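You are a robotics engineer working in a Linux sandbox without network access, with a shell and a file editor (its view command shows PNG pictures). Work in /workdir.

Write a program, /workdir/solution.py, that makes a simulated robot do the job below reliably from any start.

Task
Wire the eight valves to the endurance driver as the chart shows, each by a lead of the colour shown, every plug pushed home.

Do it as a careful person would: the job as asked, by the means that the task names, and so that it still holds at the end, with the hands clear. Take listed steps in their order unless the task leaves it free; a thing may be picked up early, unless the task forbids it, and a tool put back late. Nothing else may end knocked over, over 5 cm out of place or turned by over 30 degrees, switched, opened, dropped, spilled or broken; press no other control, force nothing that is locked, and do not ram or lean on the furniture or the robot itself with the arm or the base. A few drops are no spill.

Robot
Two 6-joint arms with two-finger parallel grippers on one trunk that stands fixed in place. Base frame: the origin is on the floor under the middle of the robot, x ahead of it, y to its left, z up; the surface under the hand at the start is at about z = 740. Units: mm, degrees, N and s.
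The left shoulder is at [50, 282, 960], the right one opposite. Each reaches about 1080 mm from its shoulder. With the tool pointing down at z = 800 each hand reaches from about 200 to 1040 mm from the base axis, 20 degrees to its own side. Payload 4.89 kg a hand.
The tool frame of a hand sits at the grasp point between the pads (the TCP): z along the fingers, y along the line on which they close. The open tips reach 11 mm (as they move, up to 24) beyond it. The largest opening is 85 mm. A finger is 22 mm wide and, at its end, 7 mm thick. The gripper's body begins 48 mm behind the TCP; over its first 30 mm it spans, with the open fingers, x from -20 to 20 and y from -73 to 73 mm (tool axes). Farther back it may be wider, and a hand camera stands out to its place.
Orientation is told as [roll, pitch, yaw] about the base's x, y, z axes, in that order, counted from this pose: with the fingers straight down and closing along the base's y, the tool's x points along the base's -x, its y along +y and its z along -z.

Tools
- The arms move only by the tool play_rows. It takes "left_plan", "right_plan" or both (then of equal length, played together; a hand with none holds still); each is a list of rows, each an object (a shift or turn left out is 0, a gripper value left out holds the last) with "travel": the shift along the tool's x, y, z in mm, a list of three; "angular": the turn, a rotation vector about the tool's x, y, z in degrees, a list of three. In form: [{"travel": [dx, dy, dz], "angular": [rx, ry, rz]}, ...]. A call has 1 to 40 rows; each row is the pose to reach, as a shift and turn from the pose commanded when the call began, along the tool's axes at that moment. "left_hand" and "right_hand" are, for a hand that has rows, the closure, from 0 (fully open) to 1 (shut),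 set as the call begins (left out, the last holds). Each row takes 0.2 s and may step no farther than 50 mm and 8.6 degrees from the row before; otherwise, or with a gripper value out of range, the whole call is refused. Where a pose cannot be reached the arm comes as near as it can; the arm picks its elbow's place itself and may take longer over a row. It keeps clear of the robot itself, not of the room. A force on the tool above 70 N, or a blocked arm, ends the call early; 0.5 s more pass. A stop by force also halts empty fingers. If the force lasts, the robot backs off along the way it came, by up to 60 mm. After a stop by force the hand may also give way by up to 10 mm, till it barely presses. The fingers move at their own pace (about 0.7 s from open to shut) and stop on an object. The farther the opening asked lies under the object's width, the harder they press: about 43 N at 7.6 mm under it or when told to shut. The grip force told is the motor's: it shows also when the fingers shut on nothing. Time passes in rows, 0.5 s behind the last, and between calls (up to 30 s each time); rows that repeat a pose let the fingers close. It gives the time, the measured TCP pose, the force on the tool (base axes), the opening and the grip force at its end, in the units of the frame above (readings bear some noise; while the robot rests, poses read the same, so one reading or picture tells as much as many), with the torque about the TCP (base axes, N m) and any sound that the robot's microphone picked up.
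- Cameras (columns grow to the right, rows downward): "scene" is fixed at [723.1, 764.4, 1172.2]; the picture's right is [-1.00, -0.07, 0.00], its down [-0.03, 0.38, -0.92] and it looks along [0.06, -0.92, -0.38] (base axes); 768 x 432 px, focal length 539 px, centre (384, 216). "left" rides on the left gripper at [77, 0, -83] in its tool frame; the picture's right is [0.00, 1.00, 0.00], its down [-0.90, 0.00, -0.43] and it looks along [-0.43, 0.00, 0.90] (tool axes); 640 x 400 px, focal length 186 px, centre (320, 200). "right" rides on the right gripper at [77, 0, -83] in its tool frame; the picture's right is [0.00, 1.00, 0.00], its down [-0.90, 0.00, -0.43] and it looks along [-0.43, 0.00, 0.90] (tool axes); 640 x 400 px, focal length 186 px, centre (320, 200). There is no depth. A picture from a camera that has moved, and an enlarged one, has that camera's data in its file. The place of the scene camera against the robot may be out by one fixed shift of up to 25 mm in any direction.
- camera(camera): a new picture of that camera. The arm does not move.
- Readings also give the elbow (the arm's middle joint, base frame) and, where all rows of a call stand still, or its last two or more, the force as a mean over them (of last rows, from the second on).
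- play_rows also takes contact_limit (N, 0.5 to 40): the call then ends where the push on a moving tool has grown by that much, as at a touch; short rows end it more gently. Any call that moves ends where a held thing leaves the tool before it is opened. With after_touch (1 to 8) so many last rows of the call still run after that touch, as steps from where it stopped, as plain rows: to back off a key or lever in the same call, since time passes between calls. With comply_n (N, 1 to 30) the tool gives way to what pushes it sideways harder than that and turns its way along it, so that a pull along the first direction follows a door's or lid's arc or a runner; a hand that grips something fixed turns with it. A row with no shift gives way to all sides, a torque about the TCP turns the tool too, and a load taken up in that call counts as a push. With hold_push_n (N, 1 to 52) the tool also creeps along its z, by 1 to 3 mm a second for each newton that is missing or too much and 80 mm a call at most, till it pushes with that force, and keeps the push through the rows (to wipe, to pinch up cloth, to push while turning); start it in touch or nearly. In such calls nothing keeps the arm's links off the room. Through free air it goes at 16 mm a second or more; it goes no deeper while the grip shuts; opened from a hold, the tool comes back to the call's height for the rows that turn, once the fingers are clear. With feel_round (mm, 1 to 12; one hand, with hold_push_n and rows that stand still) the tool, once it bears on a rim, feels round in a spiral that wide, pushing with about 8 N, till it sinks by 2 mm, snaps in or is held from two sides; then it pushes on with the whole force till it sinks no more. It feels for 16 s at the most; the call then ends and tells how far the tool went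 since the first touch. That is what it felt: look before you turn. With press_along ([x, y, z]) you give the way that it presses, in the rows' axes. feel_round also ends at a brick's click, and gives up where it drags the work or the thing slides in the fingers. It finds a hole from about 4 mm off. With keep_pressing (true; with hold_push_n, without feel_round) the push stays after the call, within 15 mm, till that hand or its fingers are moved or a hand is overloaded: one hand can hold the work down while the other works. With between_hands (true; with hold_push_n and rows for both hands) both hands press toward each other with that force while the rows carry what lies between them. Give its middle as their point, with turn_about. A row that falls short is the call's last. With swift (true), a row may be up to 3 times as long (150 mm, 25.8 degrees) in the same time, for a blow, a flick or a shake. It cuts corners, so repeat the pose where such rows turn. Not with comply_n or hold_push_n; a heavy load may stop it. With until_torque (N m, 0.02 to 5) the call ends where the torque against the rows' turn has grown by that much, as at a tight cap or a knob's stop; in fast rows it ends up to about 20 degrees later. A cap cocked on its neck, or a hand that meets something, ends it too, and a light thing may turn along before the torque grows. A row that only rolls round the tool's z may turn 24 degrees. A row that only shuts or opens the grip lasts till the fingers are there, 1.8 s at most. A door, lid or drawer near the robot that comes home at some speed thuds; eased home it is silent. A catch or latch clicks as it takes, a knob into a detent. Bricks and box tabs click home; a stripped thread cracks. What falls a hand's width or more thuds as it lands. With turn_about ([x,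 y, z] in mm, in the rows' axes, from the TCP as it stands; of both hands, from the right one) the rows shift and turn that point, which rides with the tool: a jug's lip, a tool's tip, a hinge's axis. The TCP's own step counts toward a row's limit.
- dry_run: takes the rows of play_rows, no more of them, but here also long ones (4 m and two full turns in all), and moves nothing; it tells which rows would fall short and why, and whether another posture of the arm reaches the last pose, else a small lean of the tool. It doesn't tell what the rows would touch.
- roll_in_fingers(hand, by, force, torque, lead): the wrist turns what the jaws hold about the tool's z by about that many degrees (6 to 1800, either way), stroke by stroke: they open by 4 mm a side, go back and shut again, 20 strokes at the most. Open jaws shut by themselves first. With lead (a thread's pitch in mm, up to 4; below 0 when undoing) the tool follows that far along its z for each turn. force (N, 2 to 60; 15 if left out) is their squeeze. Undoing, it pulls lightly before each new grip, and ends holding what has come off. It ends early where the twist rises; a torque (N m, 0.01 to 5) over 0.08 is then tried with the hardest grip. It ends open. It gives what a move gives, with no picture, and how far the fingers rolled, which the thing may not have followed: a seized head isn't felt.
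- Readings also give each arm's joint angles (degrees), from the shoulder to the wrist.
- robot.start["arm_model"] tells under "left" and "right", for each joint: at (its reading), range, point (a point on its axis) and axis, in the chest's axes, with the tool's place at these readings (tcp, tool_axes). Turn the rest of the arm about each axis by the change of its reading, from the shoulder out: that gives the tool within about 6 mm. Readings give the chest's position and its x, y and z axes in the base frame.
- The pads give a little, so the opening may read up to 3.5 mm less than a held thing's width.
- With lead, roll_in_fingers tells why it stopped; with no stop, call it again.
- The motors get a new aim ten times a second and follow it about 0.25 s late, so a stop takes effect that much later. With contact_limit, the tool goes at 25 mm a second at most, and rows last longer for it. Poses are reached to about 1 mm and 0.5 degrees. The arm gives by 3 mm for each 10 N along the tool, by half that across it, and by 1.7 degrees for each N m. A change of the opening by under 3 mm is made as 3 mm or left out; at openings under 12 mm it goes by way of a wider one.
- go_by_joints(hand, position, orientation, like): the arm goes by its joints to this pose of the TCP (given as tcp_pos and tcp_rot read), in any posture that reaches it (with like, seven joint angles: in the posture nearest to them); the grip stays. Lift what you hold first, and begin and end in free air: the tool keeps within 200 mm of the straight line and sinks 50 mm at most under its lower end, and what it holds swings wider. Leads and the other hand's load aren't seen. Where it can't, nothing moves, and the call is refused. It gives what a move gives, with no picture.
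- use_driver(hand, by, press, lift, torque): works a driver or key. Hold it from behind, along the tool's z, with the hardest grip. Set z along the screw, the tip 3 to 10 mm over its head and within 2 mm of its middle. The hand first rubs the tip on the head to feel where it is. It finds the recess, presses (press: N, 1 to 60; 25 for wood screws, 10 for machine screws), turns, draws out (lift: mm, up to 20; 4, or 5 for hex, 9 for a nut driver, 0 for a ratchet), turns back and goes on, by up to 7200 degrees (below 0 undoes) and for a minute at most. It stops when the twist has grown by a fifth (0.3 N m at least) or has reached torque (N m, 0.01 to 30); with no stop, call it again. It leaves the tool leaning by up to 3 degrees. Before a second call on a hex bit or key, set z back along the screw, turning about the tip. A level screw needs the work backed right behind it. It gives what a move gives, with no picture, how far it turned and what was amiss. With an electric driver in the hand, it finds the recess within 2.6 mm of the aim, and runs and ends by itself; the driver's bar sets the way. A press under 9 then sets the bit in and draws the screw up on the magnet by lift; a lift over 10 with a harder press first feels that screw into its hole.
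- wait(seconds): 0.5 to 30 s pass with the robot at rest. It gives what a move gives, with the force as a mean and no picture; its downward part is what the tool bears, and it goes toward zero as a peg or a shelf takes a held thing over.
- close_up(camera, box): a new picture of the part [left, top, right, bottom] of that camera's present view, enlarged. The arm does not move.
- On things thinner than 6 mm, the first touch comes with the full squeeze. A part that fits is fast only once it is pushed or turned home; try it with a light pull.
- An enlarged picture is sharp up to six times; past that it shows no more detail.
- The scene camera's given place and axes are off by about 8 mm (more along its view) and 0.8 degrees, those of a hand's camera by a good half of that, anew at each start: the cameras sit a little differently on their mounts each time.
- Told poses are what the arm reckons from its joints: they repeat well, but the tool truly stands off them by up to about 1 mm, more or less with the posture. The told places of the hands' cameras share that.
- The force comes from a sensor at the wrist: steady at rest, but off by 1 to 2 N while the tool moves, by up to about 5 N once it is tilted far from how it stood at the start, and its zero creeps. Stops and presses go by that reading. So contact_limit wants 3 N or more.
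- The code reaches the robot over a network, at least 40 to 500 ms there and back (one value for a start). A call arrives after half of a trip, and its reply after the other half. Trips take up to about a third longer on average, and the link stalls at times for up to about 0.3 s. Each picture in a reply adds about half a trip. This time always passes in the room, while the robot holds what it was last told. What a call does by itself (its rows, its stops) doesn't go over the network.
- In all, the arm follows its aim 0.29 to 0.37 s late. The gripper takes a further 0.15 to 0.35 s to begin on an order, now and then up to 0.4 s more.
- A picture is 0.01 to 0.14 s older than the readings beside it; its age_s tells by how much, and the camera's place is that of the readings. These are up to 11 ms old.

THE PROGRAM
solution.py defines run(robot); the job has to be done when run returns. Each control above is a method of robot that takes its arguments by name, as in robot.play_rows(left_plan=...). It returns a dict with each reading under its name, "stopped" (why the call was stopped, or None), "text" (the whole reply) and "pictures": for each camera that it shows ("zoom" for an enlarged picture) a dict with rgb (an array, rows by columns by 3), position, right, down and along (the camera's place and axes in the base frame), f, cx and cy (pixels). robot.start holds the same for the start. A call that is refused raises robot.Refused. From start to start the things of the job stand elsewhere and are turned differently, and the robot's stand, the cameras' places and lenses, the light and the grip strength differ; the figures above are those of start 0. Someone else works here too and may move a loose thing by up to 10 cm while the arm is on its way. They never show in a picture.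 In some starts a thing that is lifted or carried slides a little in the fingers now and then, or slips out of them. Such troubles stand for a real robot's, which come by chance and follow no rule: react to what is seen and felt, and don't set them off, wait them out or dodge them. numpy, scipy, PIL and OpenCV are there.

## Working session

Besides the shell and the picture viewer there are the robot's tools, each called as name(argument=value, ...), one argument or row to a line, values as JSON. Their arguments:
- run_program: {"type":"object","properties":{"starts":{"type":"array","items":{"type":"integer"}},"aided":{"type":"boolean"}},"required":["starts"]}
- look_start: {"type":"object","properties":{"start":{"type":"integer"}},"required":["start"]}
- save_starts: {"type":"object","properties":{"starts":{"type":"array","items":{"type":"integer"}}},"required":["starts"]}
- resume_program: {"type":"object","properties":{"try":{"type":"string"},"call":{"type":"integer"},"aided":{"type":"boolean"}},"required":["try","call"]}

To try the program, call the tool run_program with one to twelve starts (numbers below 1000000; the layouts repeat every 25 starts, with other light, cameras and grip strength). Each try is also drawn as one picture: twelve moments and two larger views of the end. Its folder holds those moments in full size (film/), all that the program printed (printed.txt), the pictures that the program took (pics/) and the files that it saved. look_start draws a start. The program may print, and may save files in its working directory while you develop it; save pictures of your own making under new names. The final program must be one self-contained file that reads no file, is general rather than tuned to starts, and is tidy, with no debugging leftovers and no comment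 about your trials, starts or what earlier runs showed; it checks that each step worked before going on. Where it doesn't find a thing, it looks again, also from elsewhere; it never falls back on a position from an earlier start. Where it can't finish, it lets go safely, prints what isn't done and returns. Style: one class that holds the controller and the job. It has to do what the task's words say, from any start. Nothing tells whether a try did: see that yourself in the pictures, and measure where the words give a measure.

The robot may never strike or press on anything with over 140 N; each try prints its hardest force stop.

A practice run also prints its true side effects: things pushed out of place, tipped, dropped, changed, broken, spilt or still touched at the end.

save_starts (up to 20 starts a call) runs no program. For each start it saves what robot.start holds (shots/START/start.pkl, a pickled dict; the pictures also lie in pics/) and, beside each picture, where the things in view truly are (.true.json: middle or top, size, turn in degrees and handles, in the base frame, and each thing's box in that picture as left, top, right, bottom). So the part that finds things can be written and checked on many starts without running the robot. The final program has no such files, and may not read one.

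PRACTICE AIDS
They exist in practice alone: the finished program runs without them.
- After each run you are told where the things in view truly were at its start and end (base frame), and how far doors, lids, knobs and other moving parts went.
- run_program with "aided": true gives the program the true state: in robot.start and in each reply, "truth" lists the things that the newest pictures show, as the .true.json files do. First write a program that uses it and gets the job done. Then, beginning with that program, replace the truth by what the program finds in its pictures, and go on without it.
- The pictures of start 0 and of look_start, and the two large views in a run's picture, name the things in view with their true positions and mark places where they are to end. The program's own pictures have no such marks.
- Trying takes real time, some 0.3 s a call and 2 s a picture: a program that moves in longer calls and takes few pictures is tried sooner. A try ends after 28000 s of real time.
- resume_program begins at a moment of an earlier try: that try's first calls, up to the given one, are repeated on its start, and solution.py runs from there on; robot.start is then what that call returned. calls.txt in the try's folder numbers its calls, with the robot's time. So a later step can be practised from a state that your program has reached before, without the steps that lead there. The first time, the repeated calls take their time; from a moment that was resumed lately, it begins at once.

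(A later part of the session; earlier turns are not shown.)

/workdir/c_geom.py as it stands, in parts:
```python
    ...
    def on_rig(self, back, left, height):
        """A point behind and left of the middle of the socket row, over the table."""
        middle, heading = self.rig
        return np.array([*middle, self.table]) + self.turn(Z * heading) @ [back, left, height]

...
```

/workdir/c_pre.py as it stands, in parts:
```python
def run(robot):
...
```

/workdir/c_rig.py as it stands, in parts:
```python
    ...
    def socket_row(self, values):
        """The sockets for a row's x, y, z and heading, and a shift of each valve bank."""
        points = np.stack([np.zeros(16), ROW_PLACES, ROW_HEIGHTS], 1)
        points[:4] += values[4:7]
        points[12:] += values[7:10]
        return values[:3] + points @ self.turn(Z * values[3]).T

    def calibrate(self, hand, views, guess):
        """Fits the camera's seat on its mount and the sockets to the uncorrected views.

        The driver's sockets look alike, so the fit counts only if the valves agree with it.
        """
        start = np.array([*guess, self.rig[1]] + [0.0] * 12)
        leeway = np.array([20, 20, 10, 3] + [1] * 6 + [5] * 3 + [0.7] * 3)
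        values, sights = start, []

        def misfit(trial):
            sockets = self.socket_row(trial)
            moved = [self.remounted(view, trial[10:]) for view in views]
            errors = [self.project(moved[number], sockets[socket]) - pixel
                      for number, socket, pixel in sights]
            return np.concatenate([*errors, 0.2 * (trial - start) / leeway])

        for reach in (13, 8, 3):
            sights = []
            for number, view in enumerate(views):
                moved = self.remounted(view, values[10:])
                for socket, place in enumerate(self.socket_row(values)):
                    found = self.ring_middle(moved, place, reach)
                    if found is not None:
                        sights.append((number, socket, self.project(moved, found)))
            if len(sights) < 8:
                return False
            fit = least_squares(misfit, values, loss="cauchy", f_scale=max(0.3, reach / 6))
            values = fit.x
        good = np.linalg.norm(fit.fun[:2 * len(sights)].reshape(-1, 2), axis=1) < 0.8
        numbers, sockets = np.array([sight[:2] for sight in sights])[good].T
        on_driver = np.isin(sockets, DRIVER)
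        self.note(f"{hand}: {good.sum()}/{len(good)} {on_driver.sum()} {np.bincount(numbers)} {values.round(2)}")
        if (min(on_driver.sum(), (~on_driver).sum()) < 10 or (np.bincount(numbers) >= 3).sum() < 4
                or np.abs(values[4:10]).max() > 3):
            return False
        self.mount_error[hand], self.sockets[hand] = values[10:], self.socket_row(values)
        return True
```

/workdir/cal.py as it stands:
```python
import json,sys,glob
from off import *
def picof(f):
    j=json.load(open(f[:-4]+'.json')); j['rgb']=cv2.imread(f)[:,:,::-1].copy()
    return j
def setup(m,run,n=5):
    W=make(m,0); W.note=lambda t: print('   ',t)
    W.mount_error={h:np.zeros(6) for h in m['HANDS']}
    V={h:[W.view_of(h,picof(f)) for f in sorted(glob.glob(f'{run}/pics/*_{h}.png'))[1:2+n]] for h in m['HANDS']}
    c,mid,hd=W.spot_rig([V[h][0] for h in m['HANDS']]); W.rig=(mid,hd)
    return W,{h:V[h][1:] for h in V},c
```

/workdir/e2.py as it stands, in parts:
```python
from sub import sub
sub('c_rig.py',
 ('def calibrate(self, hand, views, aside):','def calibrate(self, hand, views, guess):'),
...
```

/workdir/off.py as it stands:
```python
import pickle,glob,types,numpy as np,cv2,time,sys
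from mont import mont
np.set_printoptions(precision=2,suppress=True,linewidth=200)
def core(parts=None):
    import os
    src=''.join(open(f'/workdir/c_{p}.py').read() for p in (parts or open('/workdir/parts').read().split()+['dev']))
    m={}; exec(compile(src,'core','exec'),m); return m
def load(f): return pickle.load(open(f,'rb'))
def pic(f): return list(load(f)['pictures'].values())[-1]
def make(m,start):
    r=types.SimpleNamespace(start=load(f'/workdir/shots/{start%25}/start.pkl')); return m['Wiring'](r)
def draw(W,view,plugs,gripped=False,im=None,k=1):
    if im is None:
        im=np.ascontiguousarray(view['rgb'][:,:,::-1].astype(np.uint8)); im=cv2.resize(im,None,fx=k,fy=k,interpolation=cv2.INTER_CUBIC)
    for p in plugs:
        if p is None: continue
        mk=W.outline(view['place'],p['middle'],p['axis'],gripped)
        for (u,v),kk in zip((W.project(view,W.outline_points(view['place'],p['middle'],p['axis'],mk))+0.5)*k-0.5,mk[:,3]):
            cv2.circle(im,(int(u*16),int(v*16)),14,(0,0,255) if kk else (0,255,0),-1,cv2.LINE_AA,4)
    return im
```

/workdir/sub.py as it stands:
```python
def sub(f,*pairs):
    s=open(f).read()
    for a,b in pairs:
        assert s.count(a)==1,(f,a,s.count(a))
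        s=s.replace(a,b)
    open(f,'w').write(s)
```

run_program(
  starts=[302,1000,1004,1008,1012,1017,1019,1015,1011,1024,1021,1014],
  aided=true,
)

```text
start 302: the program ran to its end; ended at 27 s after 30 calls; force stops 0; side effects: none; picture: runs/020_start302/film.png
truly, at the start (base frame, mm): yellow test lead middle [970.0, 273.0, 743.0]; yellow plug middle [862.0, 260.0, 747.0], turned -70.0 degrees; yellow plug middle [879.0, 215.0, 747.0], turned -70.0 degrees; blue test lead middle [959.0, 193.0, 743.0]; blue plug middle [859.0, 154.0, 747.0], turned -56.0 degrees; blue plug middle [886.0, 114.0, 747.0], turned -56.0 degrees; blue test lead middle [898.0, -66.0, 743.0]; blue plug middle [799.0, -24.0, 747.0], turned -100.0 degrees; blue plug middle [791.0, -71.0, 747.0], turned -100.0 degrees; yellow test lead middle [960.0, 98.0, 743.0]; yellow plug middle [861.0, 55.0, 747.0], turned -54.0 degrees; yellow plug middle [889.0, 16.0, 747.0], turned -54.0 degrees; blue test lead middle [992.0, -224.0, 745.0]; blue plug middle [895.0, -197.0, 747.0], turned -91.0 degrees; blue plug middle [894.0, -245.0, 747.0], turned -90.0 degrees; yellow test lead middle [972.0, -152.0, 743.0]
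truly, at the end (base frame, mm): yellow test lead middle [970.0, 273.0, 743.0]; yellow plug middle [862.0, 260.0, 747.0], turned -70.0 degrees; yellow plug middle [879.0, 215.0, 747.0], turned -70.0 degrees; blue test lead middle [959.0, 193.0, 743.0]; blue plug middle [859.0, 154.0, 747.0], turned -56.0 degrees; blue plug middle [886.0, 114.0, 747.0], turned -56.0 degrees; blue test lead middle [898.0, -66.0, 743.0]; blue plug middle [799.0, -24.0, 747.0], turned -100.0 degrees; blue plug middle [791.0, -71.0, 747.0], turned -100.0 degrees; yellow test lead middle [960.0, 98.0, 743.0]; yellow plug middle [861.0, 55.0, 747.0], turned -54.0 degrees; yellow plug middle [889.0, 16.0, 747.0], turned -54.0 degrees; blue test lead middle [992.0, -224.0, 745.0]; blue plug middle [895.0, -197.0, 747.0], turned -91.0 degrees; blue plug middle [894.0, -245.0, 747.0], turned -90.0 degrees; yellow test lead middle [972.0, -152.0, 743.0]
rig 13.7 [696. -86.] -0.5
left: 46/47 28 [ 7 12  8  9 10] [708.88 -89.26 740.23   0.01  -0.18   0.09   0.65   0.     0.    -0.    -0.3    4.25   9.17  -0.81  -0.47  -0.67]
right: 49/50 31 [10 12  8 10  9] [709.46 -89.67 740.17   0.01   0.    -0.    -0.     0.09  -0.21  -0.09  -3.66  -2.09  -6.8   -0.17  -0.18   0.15]
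['ok', 'ok', 'ok', 'ok', 'NONE', 'ok', 'ok', 'ok']

start 1000: the program ran to its end; ended at 24 s after 30 calls; force stops 0; side effects: none; picture: runs/020_start1000/film.png
truly, at the start (base frame, mm): yellow test lead middle [1026.0, 246.0, 743.0]; yellow plug middle [924.0, 284.0, 747.0], turned -98.0 degrees; yellow plug middle [918.0, 237.0, 747.0], turned -98.0 degrees; blue test lead middle [1008.0, 135.0, 743.0]; blue plug middle [913.0, 186.0, 747.0], turned -105.0 degrees; blue plug middle [901.0, 138.0, 747.0], turned -106.0 degrees; blue test lead middle [933.0, -13.0, 743.0]; blue plug middle [831.0, 20.0, 747.0], turned -95.0 degrees; blue plug middle [827.0, -28.0, 747.0], turned -95.0 degrees; yellow test lead middle [931.0, 101.0, 744.0]; yellow plug middle [825.0, 102.0, 747.0], turned -78.0 degrees; yellow plug middle [830.0, 64.0, 747.0], turned -80.0 degrees; blue test lead middle [933.0, -198.0, 743.0]; blue plug middle [836.0, -151.0, 747.0], turned -103.0 degrees; blue plug middle [825.0, -198.0, 747.0], turned -103.0 degrees; yellow test lead middle [937.0, -104.0, 743.0]
truly, at the end (base frame, mm): yellow test lead middle [1026.0, 246.0, 743.0]; yellow plug middle [924.0, 284.0, 747.0], turned -98.0 degrees; yellow plug middle [918.0, 237.0, 747.0], turned -98.0 degrees; blue test lead middle [1008.0, 135.0, 743.0]; blue plug middle [913.0, 186.0, 747.0], turned -105.0 degrees; blue plug middle [901.0, 138.0, 747.0], turned -106.0 degrees; blue test lead middle [933.0, -13.0, 743.0]; blue plug middle [831.0, 20.0, 747.0], turned -95.0 degrees; blue plug middle [827.0, -28.0, 747.0], turned -95.0 degrees; yellow test lead middle [931.0, 101.0, 744.0]; yellow plug middle [825.0, 102.0, 747.0], turned -78.0 degrees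; yellow plug middle [830.0, 64.0, 747.0], turned -80.0 degrees; blue test lead middle [933.0, -198.0, 743.0]; blue plug middle [836.0, -151.0, 747.0], turned -103.0 degrees; blue plug middle [825.0, -198.0, 747.0], turned -103.0 degrees; yellow test lead middle [937.0, -104.0, 743.0]
rig 15.9 [714. -40.] 0.0
left: 51/51 32 [ 9 12 11  9 10] [711.78 -39.36 739.65   0.04   0.12   0.11   0.28  -0.    -0.    -0.     1.22   2.17  -2.52   0.03   0.12   0.04]
right: 53/53 33 [ 9 12 13  9 10] [710.34 -39.17 740.21  -0.06   0.26   0.22   0.57   0.13  -0.17   0.28   2.29  -4.3   -4.13   0.07  -0.    -0.35]
['ok', 'ok', 'ok', 'ok', 'ok', 'ok', 'ok', 'ok']

start 1004: the program ran to its end; ended at 41 s after 30 calls; force stops 0; side effects: none; picture: runs/020_start1004/film.png
truly, at the start (base frame, mm): yellow test lead middle [965.0, 302.0, 743.0]; yellow plug middle [867.0, 348.0, 747.0], turned -102.0 degrees; yellow plug middle [857.0, 301.0, 747.0], turned -102.0 degrees; blue test lead middle [1003.0, 184.0, 743.0]; blue plug middle [921.0, 254.0, 747.0], turned -118.0 degrees; blue plug middle [899.0, 211.0, 747.0], turned -118.0 degrees; blue test lead middle [973.0, 77.0, 743.0]; blue plug middle [865.0, 76.0, 747.0], turned -77.0 degrees; blue plug middle [876.0, 29.0, 747.0], turned -77.0 degrees; yellow test lead middle [917.0, 198.0, 744.0]; yellow plug middle [812.0, 205.0, 747.0], turned -79.0 degrees; yellow plug middle [821.0, 158.0, 747.0], turned -80.0 degrees; blue test lead middle [966.0, -160.0, 745.0]; blue plug middle [874.0, -104.0, 747.0], turned -107.0 degrees; blue plug middle [858.0, -150.0, 747.0], turned -105.0 degrees; yellow test lead middle [900.0, -109.0, 743.0]
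truly, at the end (base frame, mm): yellow test lead middle [965.0, 302.0, 743.0]; yellow plug middle [867.0, 348.0, 747.0], turned -102.0 degrees; yellow plug middle [857.0, 301.0, 747.0], turned -102.0 degrees; blue test lead middle [1003.0, 184.0, 743.0]; blue plug middle [921.0, 254.0, 747.0], turned -118.0 degrees; blue plug middle [899.0, 211.0, 747.0], turned -118.0 degrees; blue test lead middle [973.0, 77.0, 743.0]; blue plug middle [865.0, 76.0, 747.0], turned -77.0 degrees; blue plug middle [876.0, 29.0, 747.0], turned -77.0 degrees; yellow test lead middle [917.0, 198.0, 744.0]; yellow plug middle [812.0, 205.0, 747.0], turned -79.0 degrees; yellow plug middle [821.0, 158.0, 747.0], turned -80.0 degrees; blue test lead middle [966.0, -160.0, 745.0]; blue plug middle [874.0, -104.0, 747.0], turned -107.0 degrees; blue plug middle [858.0, -150.0, 747.0], turned -105.0 degrees; yellow test lead middle [900.0, -109.0, 743.0]
rig 16.0 [712.  10.] 0.0
left: 51/51 32 [ 9 12 13  9  8] [709.93   8.51 739.49   0.02   0.06  -0.04   0.28   0.27  -0.09   0.22  -1.76  -2.41 -10.54   0.21   0.41   0.  ]
right: 51/51 33 [ 9 12 12  9  9] [710.24   9.96 740.85  -0.07  -0.    -0.    -0.     0.06   0.05   0.31   5.02   0.53  -1.41   0.31  -0.46  -0.22]
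['ok', 'ok', 'ok', 'ok', 'ok', 'NONE', 'ok', 'ok']

start 1008: the program ran to its end; ended at 24 s after 30 calls; force stops 0; side effects: none; picture: runs/020_start1008/film.png
truly, at the start (base frame, mm): yellow test lead middle [975.0, 306.0, 743.0]; yellow plug middle [887.0, 369.0, 747.0], turned -113.0 degrees; yellow plug middle [868.0, 325.0, 747.0], turned -113.0 degrees; blue test lead middle [914.0, 229.0, 743.0]; blue plug middle [809.0, 254.0, 747.0], turned -90.0 degrees; blue plug middle [809.0, 206.0, 747.0], turned -90.0 degrees; blue test lead middle [912.0, 33.0, 744.0]; blue plug middle [827.0, 81.0, 747.0], turned -100.0 degrees; blue plug middle [796.0, 35.0, 747.0], turned -96.0 degrees; yellow test lead middle [980.0, 131.0, 743.0]; yellow plug middle [890.0, 159.0, 747.0], turned -116.0 degrees; yellow plug middle [869.0, 116.0, 747.0], turned -116.0 degrees; blue test lead middle [990.0, -120.0, 743.0]; blue plug middle [888.0, -104.0, 747.0], turned -88.0 degrees; blue plug middle [890.0, -152.0, 747.0], turned -88.0 degrees; yellow test lead middle [919.0, -6.0, 744.0]
truly, at the end (base frame, mm): yellow test lead middle [975.0, 306.0, 743.0]; yellow plug middle [887.0, 369.0, 747.0], turned -113.0 degrees; yellow plug middle [868.0, 325.0, 747.0], turned -113.0 degrees; blue test lead middle [914.0, 229.0, 743.0]; blue plug middle [809.0, 254.0, 747.0], turned -90.0 degrees; blue plug middle [809.0, 206.0, 747.0], turned -90.0 degrees; blue test lead middle [912.0, 33.0, 744.0]; blue plug middle [827.0, 81.0, 747.0], turned -100.0 degrees; blue plug middle [796.0, 35.0, 747.0], turned -96.0 degrees; yellow test lead middle [980.0, 131.0, 743.0]; yellow plug middle [890.0, 159.0, 747.0], turned -116.0 degrees; yellow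 plug middle [869.0, 116.0, 747.0], turned -116.0 degrees; blue test lead middle [990.0, -120.0, 743.0]; blue plug middle [888.0, -104.0, 747.0], turned -88.0 degrees; blue plug middle [890.0, -152.0, 747.0], turned -88.0 degrees; yellow test lead middle [919.0, -6.0, 744.0]
rig 15.8 [708.  18.] 0.0
left: 50/50 32 [ 8 12 12  9  9] [709.82   9.28 740.09   0.06  -0.11   0.01   0.47  -0.    -0.     0.    -4.51   0.37   4.03  -0.04  -0.32  -0.31]
right: 52/53 32 [ 9 12 12  9 10] [709.93  10.06 740.42   0.05   0.46   0.19   0.52   0.03  -0.27   0.39   3.89  -0.4    4.56  -0.04  -0.26  -0.05]
['ok', 'ok', 'ok', 'ok', 'ok', 'NONE', 'ok', 'ok']

start 1012: the program ran to its end; ended at 37 s after 30 calls; force stops 0; side effects: none; picture: runs/020_start1012/film.png
truly, at the start (base frame, mm): yellow test lead middle [929.0, 452.0, 743.0]; yellow plug middle [821.0, 445.0, 747.0], turned -74.0 degrees; yellow plug middle [835.0, 399.0, 747.0], turned -74.0 degrees; blue test lead middle [964.0, 317.0, 743.0]; blue plug middle [856.0, 315.0, 747.0], turned -76.0 degrees; blue plug middle [868.0, 268.0, 747.0], turned -76.0 degrees; blue test lead middle [908.0, 100.0, 743.0]; blue plug middle [805.0, 132.0, 747.0], turned -95.0 degrees; blue plug middle [801.0, 85.0, 747.0], turned -95.0 degrees; yellow test lead middle [958.0, 203.0, 743.0]; yellow plug middle [851.0, 223.0, 747.0], turned -88.0 degrees; yellow plug middle [853.0, 175.0, 747.0], turned -88.0 degrees; blue test lead middle [953.0, -131.0, 743.0]; blue plug middle [872.0, -60.0, 747.0], turned -119.0 degrees; blue plug middle [849.0, -102.0, 747.0], turned -116.0 degrees; yellow test lead middle [973.0, 21.0, 743.0]
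truly, at the end (base frame, mm): yellow test lead middle [929.0, 452.0, 743.0]; yellow plug middle [821.0, 445.0, 747.0], turned -74.0 degrees; yellow plug middle [835.0, 399.0, 747.0], turned -74.0 degrees; blue test lead middle [964.0, 317.0, 743.0]; blue plug middle [856.0, 315.0, 747.0], turned -76.0 degrees; blue plug middle [868.0, 268.0, 747.0], turned -76.0 degrees; blue test lead middle [908.0, 100.0, 743.0]; blue plug middle [805.0, 132.0, 747.0], turned -95.0 degrees; blue plug middle [801.0, 85.0, 747.0], turned -95.0 degrees; yellow test lead middle [958.0, 203.0, 743.0]; yellow plug middle [851.0, 223.0, 747.0], turned -88.0 degrees; yellow plug middle [853.0, 175.0, 747.0], turned -88.0 degrees; blue test lead middle [953.0, -131.0, 743.0]; blue plug middle [872.0, -60.0, 747.0], turned -119.0 degrees; blue plug middle [849.0, -102.0, 747.0], turned -116.0 degrees; yellow test lead middle [973.0, 21.0, 743.0]
rig 15.4 [712.  56.] 0.0
left: 50/50 32 [ 9 12 11  9  9] [711.4   59.51 740.4   -0.05   0.03  -0.15   0.47   0.    -0.    -0.     2.87   1.73  -1.07   0.25   0.01   0.05]
right: 51/52 33 [ 9 12 12  9  9] [710.45  60.26 741.06  -0.11  -0.    -0.     0.     0.2   -0.04  -0.03  -1.98  -0.8    0.54   0.01   0.29  -0.12]
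['ok', 'ok', 'ok', 'ok', 'ok', 'ok', 'ok', 'ok']

start 1017: the program ran to its end; ended at 40 s after 30 calls; force stops 0; side effects: none; picture: runs/020_start1017/film.png
truly, at the start (base frame, mm): yellow test lead middle [938.0, 280.0, 743.0]; yellow plug middle [881.0, 363.0, 747.0], turned -124.0 degrees; yellow plug middle [833.0, 329.0, 747.0], turned -128.0 degrees; blue test lead middle [928.0, 244.0, 745.0]; blue plug middle [816.0, 272.0, 747.0], turned -95.0 degrees; blue plug middle [831.0, 226.0, 747.0], turned -96.0 degrees; blue test lead middle [919.0, 66.0, 743.0]; blue plug middle [812.0, 86.0, 747.0], turned -85.0 degrees; blue plug middle [815.0, 38.0, 747.0], turned -87.0 degrees; yellow test lead middle [916.0, 138.0, 743.0]; yellow plug middle [815.0, 170.0, 747.0], turned -96.0 degrees; yellow plug middle [807.0, 123.0, 747.0], turned -92.0 degrees; blue test lead middle [967.0, -173.0, 744.0]; blue plug middle [894.0, -94.0, 747.0], turned -125.0 degrees; blue plug middle [867.0, -134.0, 747.0], turned -123.0 degrees; yellow test lead middle [919.0, -111.0, 743.0]
truly, at the end (base frame, mm): yellow test lead middle [938.0, 280.0, 743.0]; yellow plug middle [881.0, 363.0, 747.0], turned -124.0 degrees; yellow plug middle [833.0, 329.0, 747.0], turned -128.0 degrees; blue test lead middle [928.0, 244.0, 745.0]; blue plug middle [816.0, 272.0, 747.0], turned -95.0 degrees; blue plug middle [831.0, 226.0, 747.0], turned -96.0 degrees; blue test lead middle [919.0, 66.0, 743.0]; blue plug middle [812.0, 86.0, 747.0], turned -85.0 degrees; blue plug middle [815.0, 38.0, 747.0], turned -87.0 degrees; yellow test lead middle [916.0, 138.0, 743.0]; yellow plug middle [815.0, 170.0, 747.0], turned -96.0 degrees; yellow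 plug middle [807.0, 123.0, 747.0], turned -92.0 degrees; blue test lead middle [967.0, -173.0, 744.0]; blue plug middle [894.0, -94.0, 747.0], turned -125.0 degrees; blue plug middle [867.0, -134.0, 747.0], turned -123.0 degrees; yellow test lead middle [919.0, -111.0, 743.0]
rig 14.6 [712.  14.] 0.0
left: 50/50 32 [ 9 12 11  9  9] [711.13  11.17 740.39  -0.02   0.08  -0.06   0.3    0.    -0.     0.     1.79   0.93  -3.36   0.11  -0.4    0.08]
right: 34/35 18 [7 7 4 7 9] [710.15  10.67 740.46  -0.12  -0.36   0.14  17.34   0.2   -0.26   0.13   3.43   2.84 -12.14  -0.26   0.35   0.55]
right: 15/16 8 [1 0 3 4 7] [726.9    0.55 729.76  -1.38   0.    -0.     0.    -4.29  -0.32  -2.34  -3.38 -11.04   0.26  -2.52  -1.08   0.74]
right: 34/35 18 [ 9  7  5 10  3] [710.21  10.55 740.38  -0.14  -0.36   0.14  18.02   0.21  -0.15   0.01   3.49   2.39 -12.14  -0.39   0.33   0.57]
right: 53/53 34 [ 9 12 13 10  9] [710.05  10.6  740.27  -0.07  -0.16   0.13  18.86   0.06  -0.24   0.16   3.24   2.16 -12.33  -0.45   0.39   0.55]
right: 43/43 27 [ 6 12  6 10  9] [710.07  10.65 740.27  -0.09   0.    -0.    -0.     0.11  -0.29   0.17   3.34   2.18 -12.38  -0.45   0.37   0.54]
['ok', 'ok', 'ok', 'ok', 'ok', 'NONE', 'ok', 'NONE']

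start 1019: the program ran to its end; ended at 39 s after 30 calls; force stops 0; side effects: none; picture: runs/020_start1019/film.png
truly, at the start (base frame, mm): yellow test lead middle [967.0, 317.0, 743.0]; yellow plug middle [859.0, 307.0, 747.0], turned -72.0 degrees; yellow plug middle [874.0, 261.0, 747.0], turned -72.0 degrees; blue test lead middle [1006.0, 212.0, 743.0]; blue plug middle [900.0, 193.0, 747.0], turned -67.0 degrees; blue plug middle [919.0, 149.0, 747.0], turned -67.0 degrees; blue test lead middle [940.0, 25.0, 744.0]; blue plug middle [833.0, 37.0, 747.0], turned -83.0 degrees; blue plug middle [839.0, -11.0, 747.0], turned -83.0 degrees; yellow test lead middle [944.0, 117.0, 743.0]; yellow plug middle [834.0, 127.0, 747.0], turned -77.0 degrees; yellow plug middle [845.0, 80.0, 747.0], turned -77.0 degrees; blue test lead middle [922.0, -195.0, 743.0]; blue plug middle [823.0, -152.0, 747.0], turned -101.0 degrees; blue plug middle [814.0, -199.0, 747.0], turned -101.0 degrees; yellow test lead middle [896.0, -23.0, 743.0]
truly, at the end (base frame, mm): yellow test lead middle [967.0, 317.0, 743.0]; yellow plug middle [859.0, 307.0, 747.0], turned -72.0 degrees; yellow plug middle [874.0, 261.0, 747.0], turned -72.0 degrees; blue test lead middle [1006.0, 212.0, 743.0]; blue plug middle [900.0, 193.0, 747.0], turned -67.0 degrees; blue plug middle [919.0, 149.0, 747.0], turned -67.0 degrees; blue test lead middle [940.0, 25.0, 744.0]; blue plug middle [833.0, 37.0, 747.0], turned -83.0 degrees; blue plug middle [839.0, -11.0, 747.0], turned -83.0 degrees; yellow test lead middle [944.0, 117.0, 743.0]; yellow plug middle [834.0, 127.0, 747.0], turned -77.0 degrees; yellow plug middle [845.0, 80.0, 747.0], turned -77.0 degrees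; blue test lead middle [922.0, -195.0, 743.0]; blue plug middle [823.0, -152.0, 747.0], turned -101.0 degrees; blue plug middle [814.0, -199.0, 747.0], turned -101.0 degrees; yellow test lead middle [896.0, -23.0, 743.0]
rig 15.2 [708. -40.] 0.0
left: 50/50 31 [ 9 12 10  9 10] [709.04 -39.63 740.32   0.01  -0.08  -0.01   0.6   -0.    -0.     0.     2.09   2.45   1.2   -0.05  -0.03   0.17]
right: 46/46 28 [ 9 12  9  8  8] [710.32 -39.69 740.52  -0.11   0.    -0.    -0.     0.08  -0.06  -0.01  -6.57   0.11   4.55  -0.01  -0.03  -0.11]
['ok', 'ok', 'ok', 'ok', 'NONE', 'NONE', 'ok', 'ok']

start 1015: the program ran to its end; ended at 33 s after 30 calls; force stops 0; side effects: none; picture: runs/020_start1015/film.png
truly, at the start (base frame, mm): yellow test lead middle [907.0, 330.0, 743.0]; yellow plug middle [803.0, 298.0, 747.0], turned -60.0 degrees; yellow plug middle [827.0, 257.0, 747.0], turned -60.0 degrees; blue test lead middle [960.0, 147.0, 743.0]; blue plug middle [855.0, 170.0, 747.0], turned -90.0 degrees; blue plug middle [855.0, 122.0, 747.0], turned -90.0 degrees; blue test lead middle [945.0, -53.0, 743.0]; blue plug middle [839.0, -33.0, 747.0], turned -88.0 degrees; blue plug middle [841.0, -81.0, 747.0], turned -88.0 degrees; yellow test lead middle [922.0, 25.0, 743.0]; yellow plug middle [823.0, 69.0, 747.0], turned -101.0 degrees; yellow plug middle [813.0, 22.0, 747.0], turned -101.0 degrees; blue test lead middle [962.0, -208.0, 743.0]; blue plug middle [856.0, -192.0, 747.0], turned -86.0 degrees; blue plug middle [859.0, -240.0, 747.0], turned -86.0 degrees; yellow test lead middle [928.0, -135.0, 743.0]
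truly, at the end (base frame, mm): yellow test lead middle [907.0, 330.0, 743.0]; yellow plug middle [803.0, 298.0, 747.0], turned -60.0 degrees; yellow plug middle [827.0, 257.0, 747.0], turned -60.0 degrees; blue test lead middle [960.0, 147.0, 743.0]; blue plug middle [855.0, 170.0, 747.0], turned -90.0 degrees; blue plug middle [855.0, 122.0, 747.0], turned -90.0 degrees; blue test lead middle [945.0, -53.0, 743.0]; blue plug middle [839.0, -33.0, 747.0], turned -88.0 degrees; blue plug middle [841.0, -81.0, 747.0], turned -88.0 degrees; yellow test lead middle [922.0, 25.0, 743.0]; yellow plug middle [823.0, 69.0, 747.0], turned -101.0 degrees; yellow plug middle [813.0, 22.0, 747.0], turned -101.0 degrees; blue test lead middle [962.0, -208.0, 743.0]; blue plug middle [856.0, -192.0, 747.0], turned -86.0 degrees; blue plug middle [859.0, -240.0, 747.0], turned -86.0 degrees; yellow test lead middle [928.0, -135.0, 743.0]
rig 15.3 [712. -94.] 0.0
left: 49/51 32 [ 8 11 13  9  8] [709.37 -88.65 739.73  -0.12  -0.28   0.3    0.79   0.06  -0.19   0.47   0.89  -1.8  -13.51   0.14  -0.31  -0.24]
right: 51/51 33 [ 9 12 12  9  9] [709.46 -89.16 740.1    0.09   0.    -0.     0.     0.13  -0.19   0.11   1.78  -0.08  -1.36   0.06   0.28   0.2 ]
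['ok', 'ok', 'ok', 'ok', 'ok', 'ok', 'ok', 'ok']

start 1011: the program ran to its end; ended at 27 s after 30 calls; force stops 0; side effects: none; picture: runs/020_start1011/film.png
truly, at the start (base frame, mm): yellow test lead middle [1010.0, 227.0, 743.0]; yellow plug middle [920.0, 285.0, 747.0], turned -112.0 degrees; yellow plug middle [902.0, 240.0, 747.0], turned -112.0 degrees; blue test lead middle [918.0, 193.0, 743.0]; blue plug middle [812.0, 220.0, 747.0], turned -86.0 degrees; blue plug middle [815.0, 172.0, 747.0], turned -86.0 degrees; blue test lead middle [927.0, -31.0, 743.0]; blue plug middle [832.0, 22.0, 747.0], turned -106.0 degrees; blue plug middle [821.0, -25.0, 747.0], turned -106.0 degrees; yellow test lead middle [968.0, 86.0, 743.0]; yellow plug middle [874.0, 118.0, 747.0], turned -107.0 degrees; yellow plug middle [860.0, 72.0, 747.0], turned -107.0 degrees; blue test lead middle [925.0, -159.0, 743.0]; blue plug middle [817.0, -149.0, 747.0], turned -82.0 degrees; blue plug middle [824.0, -197.0, 747.0], turned -82.0 degrees; yellow test lead middle [944.0, -100.0, 743.0]
truly, at the end (base frame, mm): yellow test lead middle [1010.0, 227.0, 743.0]; yellow plug middle [920.0, 285.0, 747.0], turned -112.0 degrees; yellow plug middle [902.0, 240.0, 747.0], turned -112.0 degrees; blue test lead middle [918.0, 193.0, 743.0]; blue plug middle [812.0, 220.0, 747.0], turned -86.0 degrees; blue plug middle [815.0, 172.0, 747.0], turned -86.0 degrees; blue test lead middle [927.0, -31.0, 743.0]; blue plug middle [832.0, 22.0, 747.0], turned -106.0 degrees; blue plug middle [821.0, -25.0, 747.0], turned -106.0 degrees; yellow test lead middle [968.0, 86.0, 743.0]; yellow plug middle [874.0, 118.0, 747.0], turned -107.0 degrees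; yellow plug middle [860.0, 72.0, 747.0], turned -107.0 degrees; blue test lead middle [925.0, -159.0, 743.0]; blue plug middle [817.0, -149.0, 747.0], turned -82.0 degrees; blue plug middle [824.0, -197.0, 747.0], turned -82.0 degrees; yellow test lead middle [944.0, -100.0, 743.0]
rig 13.5 [710. -36.] 0.0
left: 51/51 32 [ 9 12 11  9 10] [710.35 -39.51 740.04  -0.09   0.    -0.04   0.04  -0.     0.     0.     0.17   2.43  -2.02   0.15  -0.07  -0.14]
right: 47/47 29 [ 9 12  8  9  9] [709.92 -39.16 739.59  -0.07  -0.     0.     0.    -0.19   0.12   0.72  -7.61   4.67  -4.02  -0.37  -0.03  -0.26]
['ok', 'ok', 'ok', 'ok', 'NONE', 'ok', 'ok', 'ok']

start 1024: the program ran to its end; ended at 37 s after 30 calls; force stops 0; side effects: none; picture: runs/020_start1024/film.png
truly, at the start (base frame, mm): yellow test lead middle [994.0, 409.0, 743.0]; yellow plug middle [886.0, 406.0, 747.0], turned -76.0 degrees; yellow plug middle [898.0, 360.0, 747.0], turned -76.0 degrees; blue test lead middle [925.0, 335.0, 743.0]; blue plug middle [817.0, 313.0, 747.0], turned -56.0 degrees; blue plug middle [844.0, 273.0, 747.0], turned -56.0 degrees; blue test lead middle [967.0, 105.0, 743.0]; blue plug middle [860.0, 123.0, 747.0], turned -87.0 degrees; blue plug middle [863.0, 75.0, 747.0], turned -87.0 degrees; yellow test lead middle [966.0, 187.0, 743.0]; yellow plug middle [859.0, 206.0, 747.0], turned -87.0 degrees; yellow plug middle [862.0, 158.0, 747.0], turned -87.0 degrees; blue test lead middle [985.0, -83.0, 743.0]; blue plug middle [882.0, -50.0, 747.0], turned -95.0 degrees; blue plug middle [879.0, -98.0, 747.0], turned -95.0 degrees; yellow test lead middle [949.0, 1.0, 743.0]
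truly, at the end (base frame, mm): yellow test lead middle [994.0, 409.0, 743.0]; yellow plug middle [886.0, 406.0, 747.0], turned -76.0 degrees; yellow plug middle [898.0, 360.0, 747.0], turned -76.0 degrees; blue test lead middle [925.0, 335.0, 743.0]; blue plug middle [817.0, 313.0, 747.0], turned -56.0 degrees; blue plug middle [844.0, 273.0, 747.0], turned -56.0 degrees; blue test lead middle [967.0, 105.0, 743.0]; blue plug middle [860.0, 123.0, 747.0], turned -87.0 degrees; blue plug middle [863.0, 75.0, 747.0], turned -87.0 degrees; yellow test lead middle [966.0, 187.0, 743.0]; yellow plug middle [859.0, 206.0, 747.0], turned -87.0 degrees; yellow plug middle [862.0, 158.0, 747.0], turned -87.0 degrees; blue test lead middle [985.0, -83.0, 743.0]; blue plug middle [882.0, -50.0, 747.0], turned -95.0 degrees; blue plug middle [879.0, -98.0, 747.0], turned -95.0 degrees; yellow test lead middle [949.0, 1.0, 743.0]
rig 15.7 [708.  56.] 0.0
left: 49/50 31 [ 8 12 10  9 10] [709.12  58.51 740.2    0.03  -0.02  -0.01   0.31   0.    -0.    -0.    -1.9    5.    -7.03   0.22   0.34  -0.1 ]
right: 49/49 31 [ 9 12 10  9  9] [710.45  59.25 739.22  -0.14   0.     0.     0.     0.06  -0.12   0.22   2.33   3.34  -0.09   0.4    0.04   0.08]
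['ok', 'ok', 'ok', 'ok', 'NONE', 'ok', 'NONE', 'ok']

start 1021: the program ran to its end; ended at 40 s after 30 calls; force stops 0; side effects: none; picture: runs/020_start1021/film.png
truly, at the start (base frame, mm): yellow test lead middle [1016.0, 291.0, 743.0]; yellow plug middle [920.0, 339.0, 747.0], turned -104.0 degrees; yellow plug middle [908.0, 293.0, 747.0], turned -104.0 degrees; blue test lead middle [1032.0, 211.0, 743.0]; blue plug middle [936.0, 242.0, 747.0], turned -109.0 degrees; blue plug middle [921.0, 197.0, 747.0], turned -109.0 degrees; blue test lead middle [961.0, 22.0, 743.0]; blue plug middle [865.0, 71.0, 747.0], turned -104.0 degrees; blue plug middle [853.0, 24.0, 747.0], turned -104.0 degrees; yellow test lead middle [950.0, 143.0, 743.0]; yellow plug middle [845.0, 165.0, 747.0], turned -90.0 degrees; yellow plug middle [845.0, 117.0, 747.0], turned -90.0 degrees; blue test lead middle [987.0, -128.0, 743.0]; blue plug middle [885.0, -109.0, 747.0], turned -90.0 degrees; blue plug middle [885.0, -157.0, 747.0], turned -90.0 degrees; yellow test lead middle [911.0, -106.0, 744.0]
truly, at the end (base frame, mm): yellow test lead middle [1016.0, 291.0, 743.0]; yellow plug middle [920.0, 339.0, 747.0], turned -104.0 degrees; yellow plug middle [908.0, 293.0, 747.0], turned -104.0 degrees; blue test lead middle [1032.0, 211.0, 743.0]; blue plug middle [936.0, 242.0, 747.0], turned -109.0 degrees; blue plug middle [921.0, 197.0, 747.0], turned -109.0 degrees; blue test lead middle [961.0, 22.0, 743.0]; blue plug middle [865.0, 71.0, 747.0], turned -104.0 degrees; blue plug middle [853.0, 24.0, 747.0], turned -104.0 degrees; yellow test lead middle [950.0, 143.0, 743.0]; yellow plug middle [845.0, 165.0, 747.0], turned -90.0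 degrees; yellow plug middle [845.0, 117.0, 747.0], turned -90.0 degrees; blue test lead middle [987.0, -128.0, 743.0]; blue plug middle [885.0, -109.0, 747.0], turned -90.0 degrees; blue plug middle [885.0, -157.0, 747.0], turned -90.0 degrees; yellow test lead middle [911.0, -106.0, 744.0]
rig 14.9 [708.  14.] 0.0
left: 50/50 32 [ 9 12 11  9  9] [708.79   9.62 739.97  -0.    -0.08   0.02   0.46  -0.     0.     0.    -2.81   3.16  -4.38   0.03  -0.14  -0.13]
right: 48/51 29 [ 9 10 10  9 10] [710.8    9.15 740.92  -0.03  -0.     0.     0.     0.17  -0.1    0.35  -1.28   2.84   6.69   0.01  -0.15  -0.07]
['ok', 'ok', 'ok', 'ok', 'ok', 'NONE', 'ok', 'ok']

start 1014: the program ran to its end; ended at 33 s after 30 calls; force stops 0; side effects: none; picture: runs/020_start1014/film.png
truly, at the start (base frame, mm): yellow test lead middle [1002.0, 231.0, 744.0]; yellow plug middle [893.0, 238.0, 747.0], turned -84.0 degrees; yellow plug middle [903.0, 195.0, 747.0], turned -85.0 degrees; blue test lead middle [923.0, 247.0, 743.0]; blue plug middle [817.0, 266.0, 747.0], turned -88.0 degrees; blue plug middle [819.0, 218.0, 747.0], turned -88.0 degrees; blue test lead middle [929.0, 45.0, 743.0]; blue plug middle [825.0, 74.0, 747.0], turned -92.0 degrees; blue plug middle [823.0, 26.0, 747.0], turned -92.0 degrees; yellow test lead middle [937.0, 143.0, 743.0]; yellow plug middle [831.0, 164.0, 747.0], turned -91.0 degrees; yellow plug middle [831.0, 117.0, 747.0], turned -87.0 degrees; blue test lead middle [967.0, -116.0, 743.0]; blue plug middle [862.0, -93.0, 747.0], turned -89.0 degrees; blue plug middle [862.0, -141.0, 747.0], turned -89.0 degrees; yellow test lead middle [931.0, -47.0, 743.0]
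truly, at the end (base frame, mm): yellow test lead middle [1002.0, 231.0, 744.0]; yellow plug middle [893.0, 238.0, 747.0], turned -84.0 degrees; yellow plug middle [903.0, 195.0, 747.0], turned -85.0 degrees; blue test lead middle [923.0, 247.0, 743.0]; blue plug middle [817.0, 266.0, 747.0], turned -88.0 degrees; blue plug middle [819.0, 218.0, 747.0], turned -88.0 degrees; blue test lead middle [929.0, 45.0, 743.0]; blue plug middle [825.0, 74.0, 747.0], turned -92.0 degrees; blue plug middle [823.0, 26.0, 747.0], turned -92.0 degrees; yellow test lead middle [937.0, 143.0, 743.0]; yellow plug middle [831.0, 164.0, 747.0], turned -91.0 degrees; yellow plug middle [831.0, 117.0, 747.0], turned -87.0 degrees; blue test lead middle [967.0, -116.0, 743.0]; blue plug middle [862.0, -93.0, 747.0], turned -89.0 degrees; blue plug middle [862.0, -141.0, 747.0], turned -89.0 degrees; yellow test lead middle [931.0, -47.0, 743.0]
rig 15.9 [708.  12.] 0.0
left: 50/50 31 [ 9 12 10  9 10] [710.08  10.5  740.76   0.13  -0.05  -0.09   0.08   0.    -0.    -0.    -1.77   4.37  -1.65   0.24   0.22  -0.14]
right: 49/49 31 [ 9 12 11  9  8] [708.58  11.13 740.62   0.16  -0.    -0.    -0.     0.12  -0.06   0.25  -2.82   0.21   2.21  -0.07   0.25  -0.03]
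['ok', 'ok', 'ok', 'ok', 'ok', 'ok', 'ok', 'ok']
```

```bash
cd /workdir && cat > e5.py <<'EOF'
from sub import sub
sub('c_rig.py',
 ('''        values, sights = start, []
''','''        limits = np.array([np.inf] * 4 + [2] * 6 + [np.inf] * 6)
        values, sights = start, []
'''),
 ('''            fit = least_squares(misfit, values, loss="cauchy", f_scale=max(0.3, reach / 6))
''','''            fit = least_squares(misfit, values, bounds=(-limits, limits), loss="cauchy",
                                f_scale=max(0.3, reach / 6))
'''),
 ('''        if (min(on_driver.sum(), (~on_driver).sum()) < 10 or (np.bincount(numbers) >= 3).sum() < 4
                or np.abs(values[4:10]).max() > 3):
''','''        if min(on_driver.sum(), (~on_driver).sum()) < 10 or (np.bincount(numbers) >= 3).sum() < 4:
'''))
EOF
python e5.py; cat > t30.py <<'EOF'
from cal import *
from multiprocessing import Pool
def one(run):
    m=core()
    W,V,c=setup(m,run,5)
    notes=[]; W.note=notes.append
    out=f"{run[5:]:13s}"
    y=round((W.rig[0][1]-10)/50)*50+10
    tr=W.socket_row(np.array([710,y,740,0]+[0.]*6))
    for h in V:
        t=time.time(); o=''
        for g in [W.on_rig(b,l,0) for b,l in ((0,0),(10,0),(0,-12),(0,12),(0,-24),(0,24),(0,36),(0,-36),(-14,46))]:
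            ok=W.calibrate(h,V[h],g)
            o+=f" {np.abs(W.sockets[h]-tr).max():.0f}" if ok else ' -'
        out+=f" |{o} {time.time()-t:.0f}s"
    return out
runs=[r for r in sorted(glob.glob('runs/019_*')+glob.glob('runs/020_*')+glob.glob('runs/018_*'))]
with Pool(2) as p:
    for o in p.imap(one,runs): print(o)
EOF
OMP_NUM_THREADS=1 python t30.py
```

```text
018_start10   | 3 3 3 - - - - - - 5s | 1 1 1 1 - - - - - 4s
018_start16   | 2 2 2 2 - - - - - 6s | 1 - - 1 - - - - - 5s
018_start21   | 1 1 1 - - - - - - 5s | - 1 1 - 1 - - - - 5s
018_start23   | 1 1 1 1 - - - - - 5s | 1 1 1 1 - - - - - 5s
018_start24   | 2 2 3 2 - - - - - 6s | 1 1 1 - - - - - - 6s
018_start4    | 1 1 1 1 - - - - - 5s | 1 1 - 1 - - - - - 6s
019_start100  | 1 1 1 1 - - - - - 5s | 1 1 1 1 - - - - - 6s
019_start116  | 2 2 2 2 - - - - - 5s | 2 2 - 2 - - - - - 5s
019_start201  | 1 1 1 1 - - - - - 6s | 1 1 1 1 - - - - - 5s
019_start221  | 3 3 3 - - - - - - 6s | 1 1 1 1 - - - - - 5s
019_start302  | 1 1 1 1 - - - - - 4s | - 1 - - - - - - - 2s
019_start323  | 1 1 1 1 - - - - - 5s | 1 1 - 1 - - - - - 5s
019_start403  | 2 2 2 2 - - - - - 6s | 1 1 1 - - - - - - 5s
019_start505  | 1 1 1 1 - - - - - 6s | 1 1 1 - - - - - - 5s
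019_start606  | 1 1 1 1 - - - - - 5s | 1 1 1 1 - - - - - 5s
019_start707  | 2 2 2 2 - - - - - 6s | 1 - 1 1 - - - - - 6s
019_start808  | 2 2 - 2 - - - - - 6s | 2 2 2 2 - - - - - 6s
019_start909  | 2 2 2 2 - - - - - 7s | 1 - 1 - - - - - - 6s
020_start1000 | 2 2 2 2 - - - - - 6s | 1 1 1 1 - - - - - 6s
020_start1004 | 2 2 2 2 - - - - - 6s | 1 1 1 1 - - - - - 6s
020_start1008 | 1 1 1 - - - - - - 5s | 1 1 1 - - - - - - 6s
020_start1011 | 1 1 1 1 - - - - - 6s | 1 1 1 1 - - - - - 6s
020_start1012 | 2 2 2 2 - - - - - 6s | 1 1 - 1 - - - - - 5s
020_start1014 | 1 1 1 1 - - - - - 7s | 2 2 2 2 - - - - - 6s
020_start1015 | 2 2 - 2 - 2 - - - 6s | 1 1 1 1 - - - - - 6s
020_start1017 | 1 1 1 1 - - - - - 5s | 4 - 1 - 1 - - - - 7s
020_start1019 | 1 1 1 1 - - - - - 6s | 1 1 - 1 - - - - - 5s
020_start1021 | 1 1 1 1 - - - - - 6s | 1 1 1 1 - - - - - 6s
020_start1024 | 1 1 - 2 - - - - - 6s | 1 1 1 1 - - - - - 5s
020_start302  | 1 1 1 1 - - - - - 6s | - 1 - - - - - - - 2s
```

```bash
cd /workdir && sed -i 's/for reach in (13, 8, 3):/for reach in (13, 8, 4, 3):/' c_rig.py && cat > mklight.py <<'EOF'
import re,sys
parts = open('parts').read().split()
src = ''.join(open(f'c_{p}.py').read() for p in parts)
src = '\n'.join(l for l in src.split('\n') if not re.match(r'\s*self\.(show|snap)\(', l))
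src += open('c_dev.py').read() + open(f'c_{sys.argv[1] if len(sys.argv)>1 else "run"}.py').read()
open('solution.py', 'w').write(src)
EOF
python mklight.py && python -c "import solution"
```

```text
(no output)
```

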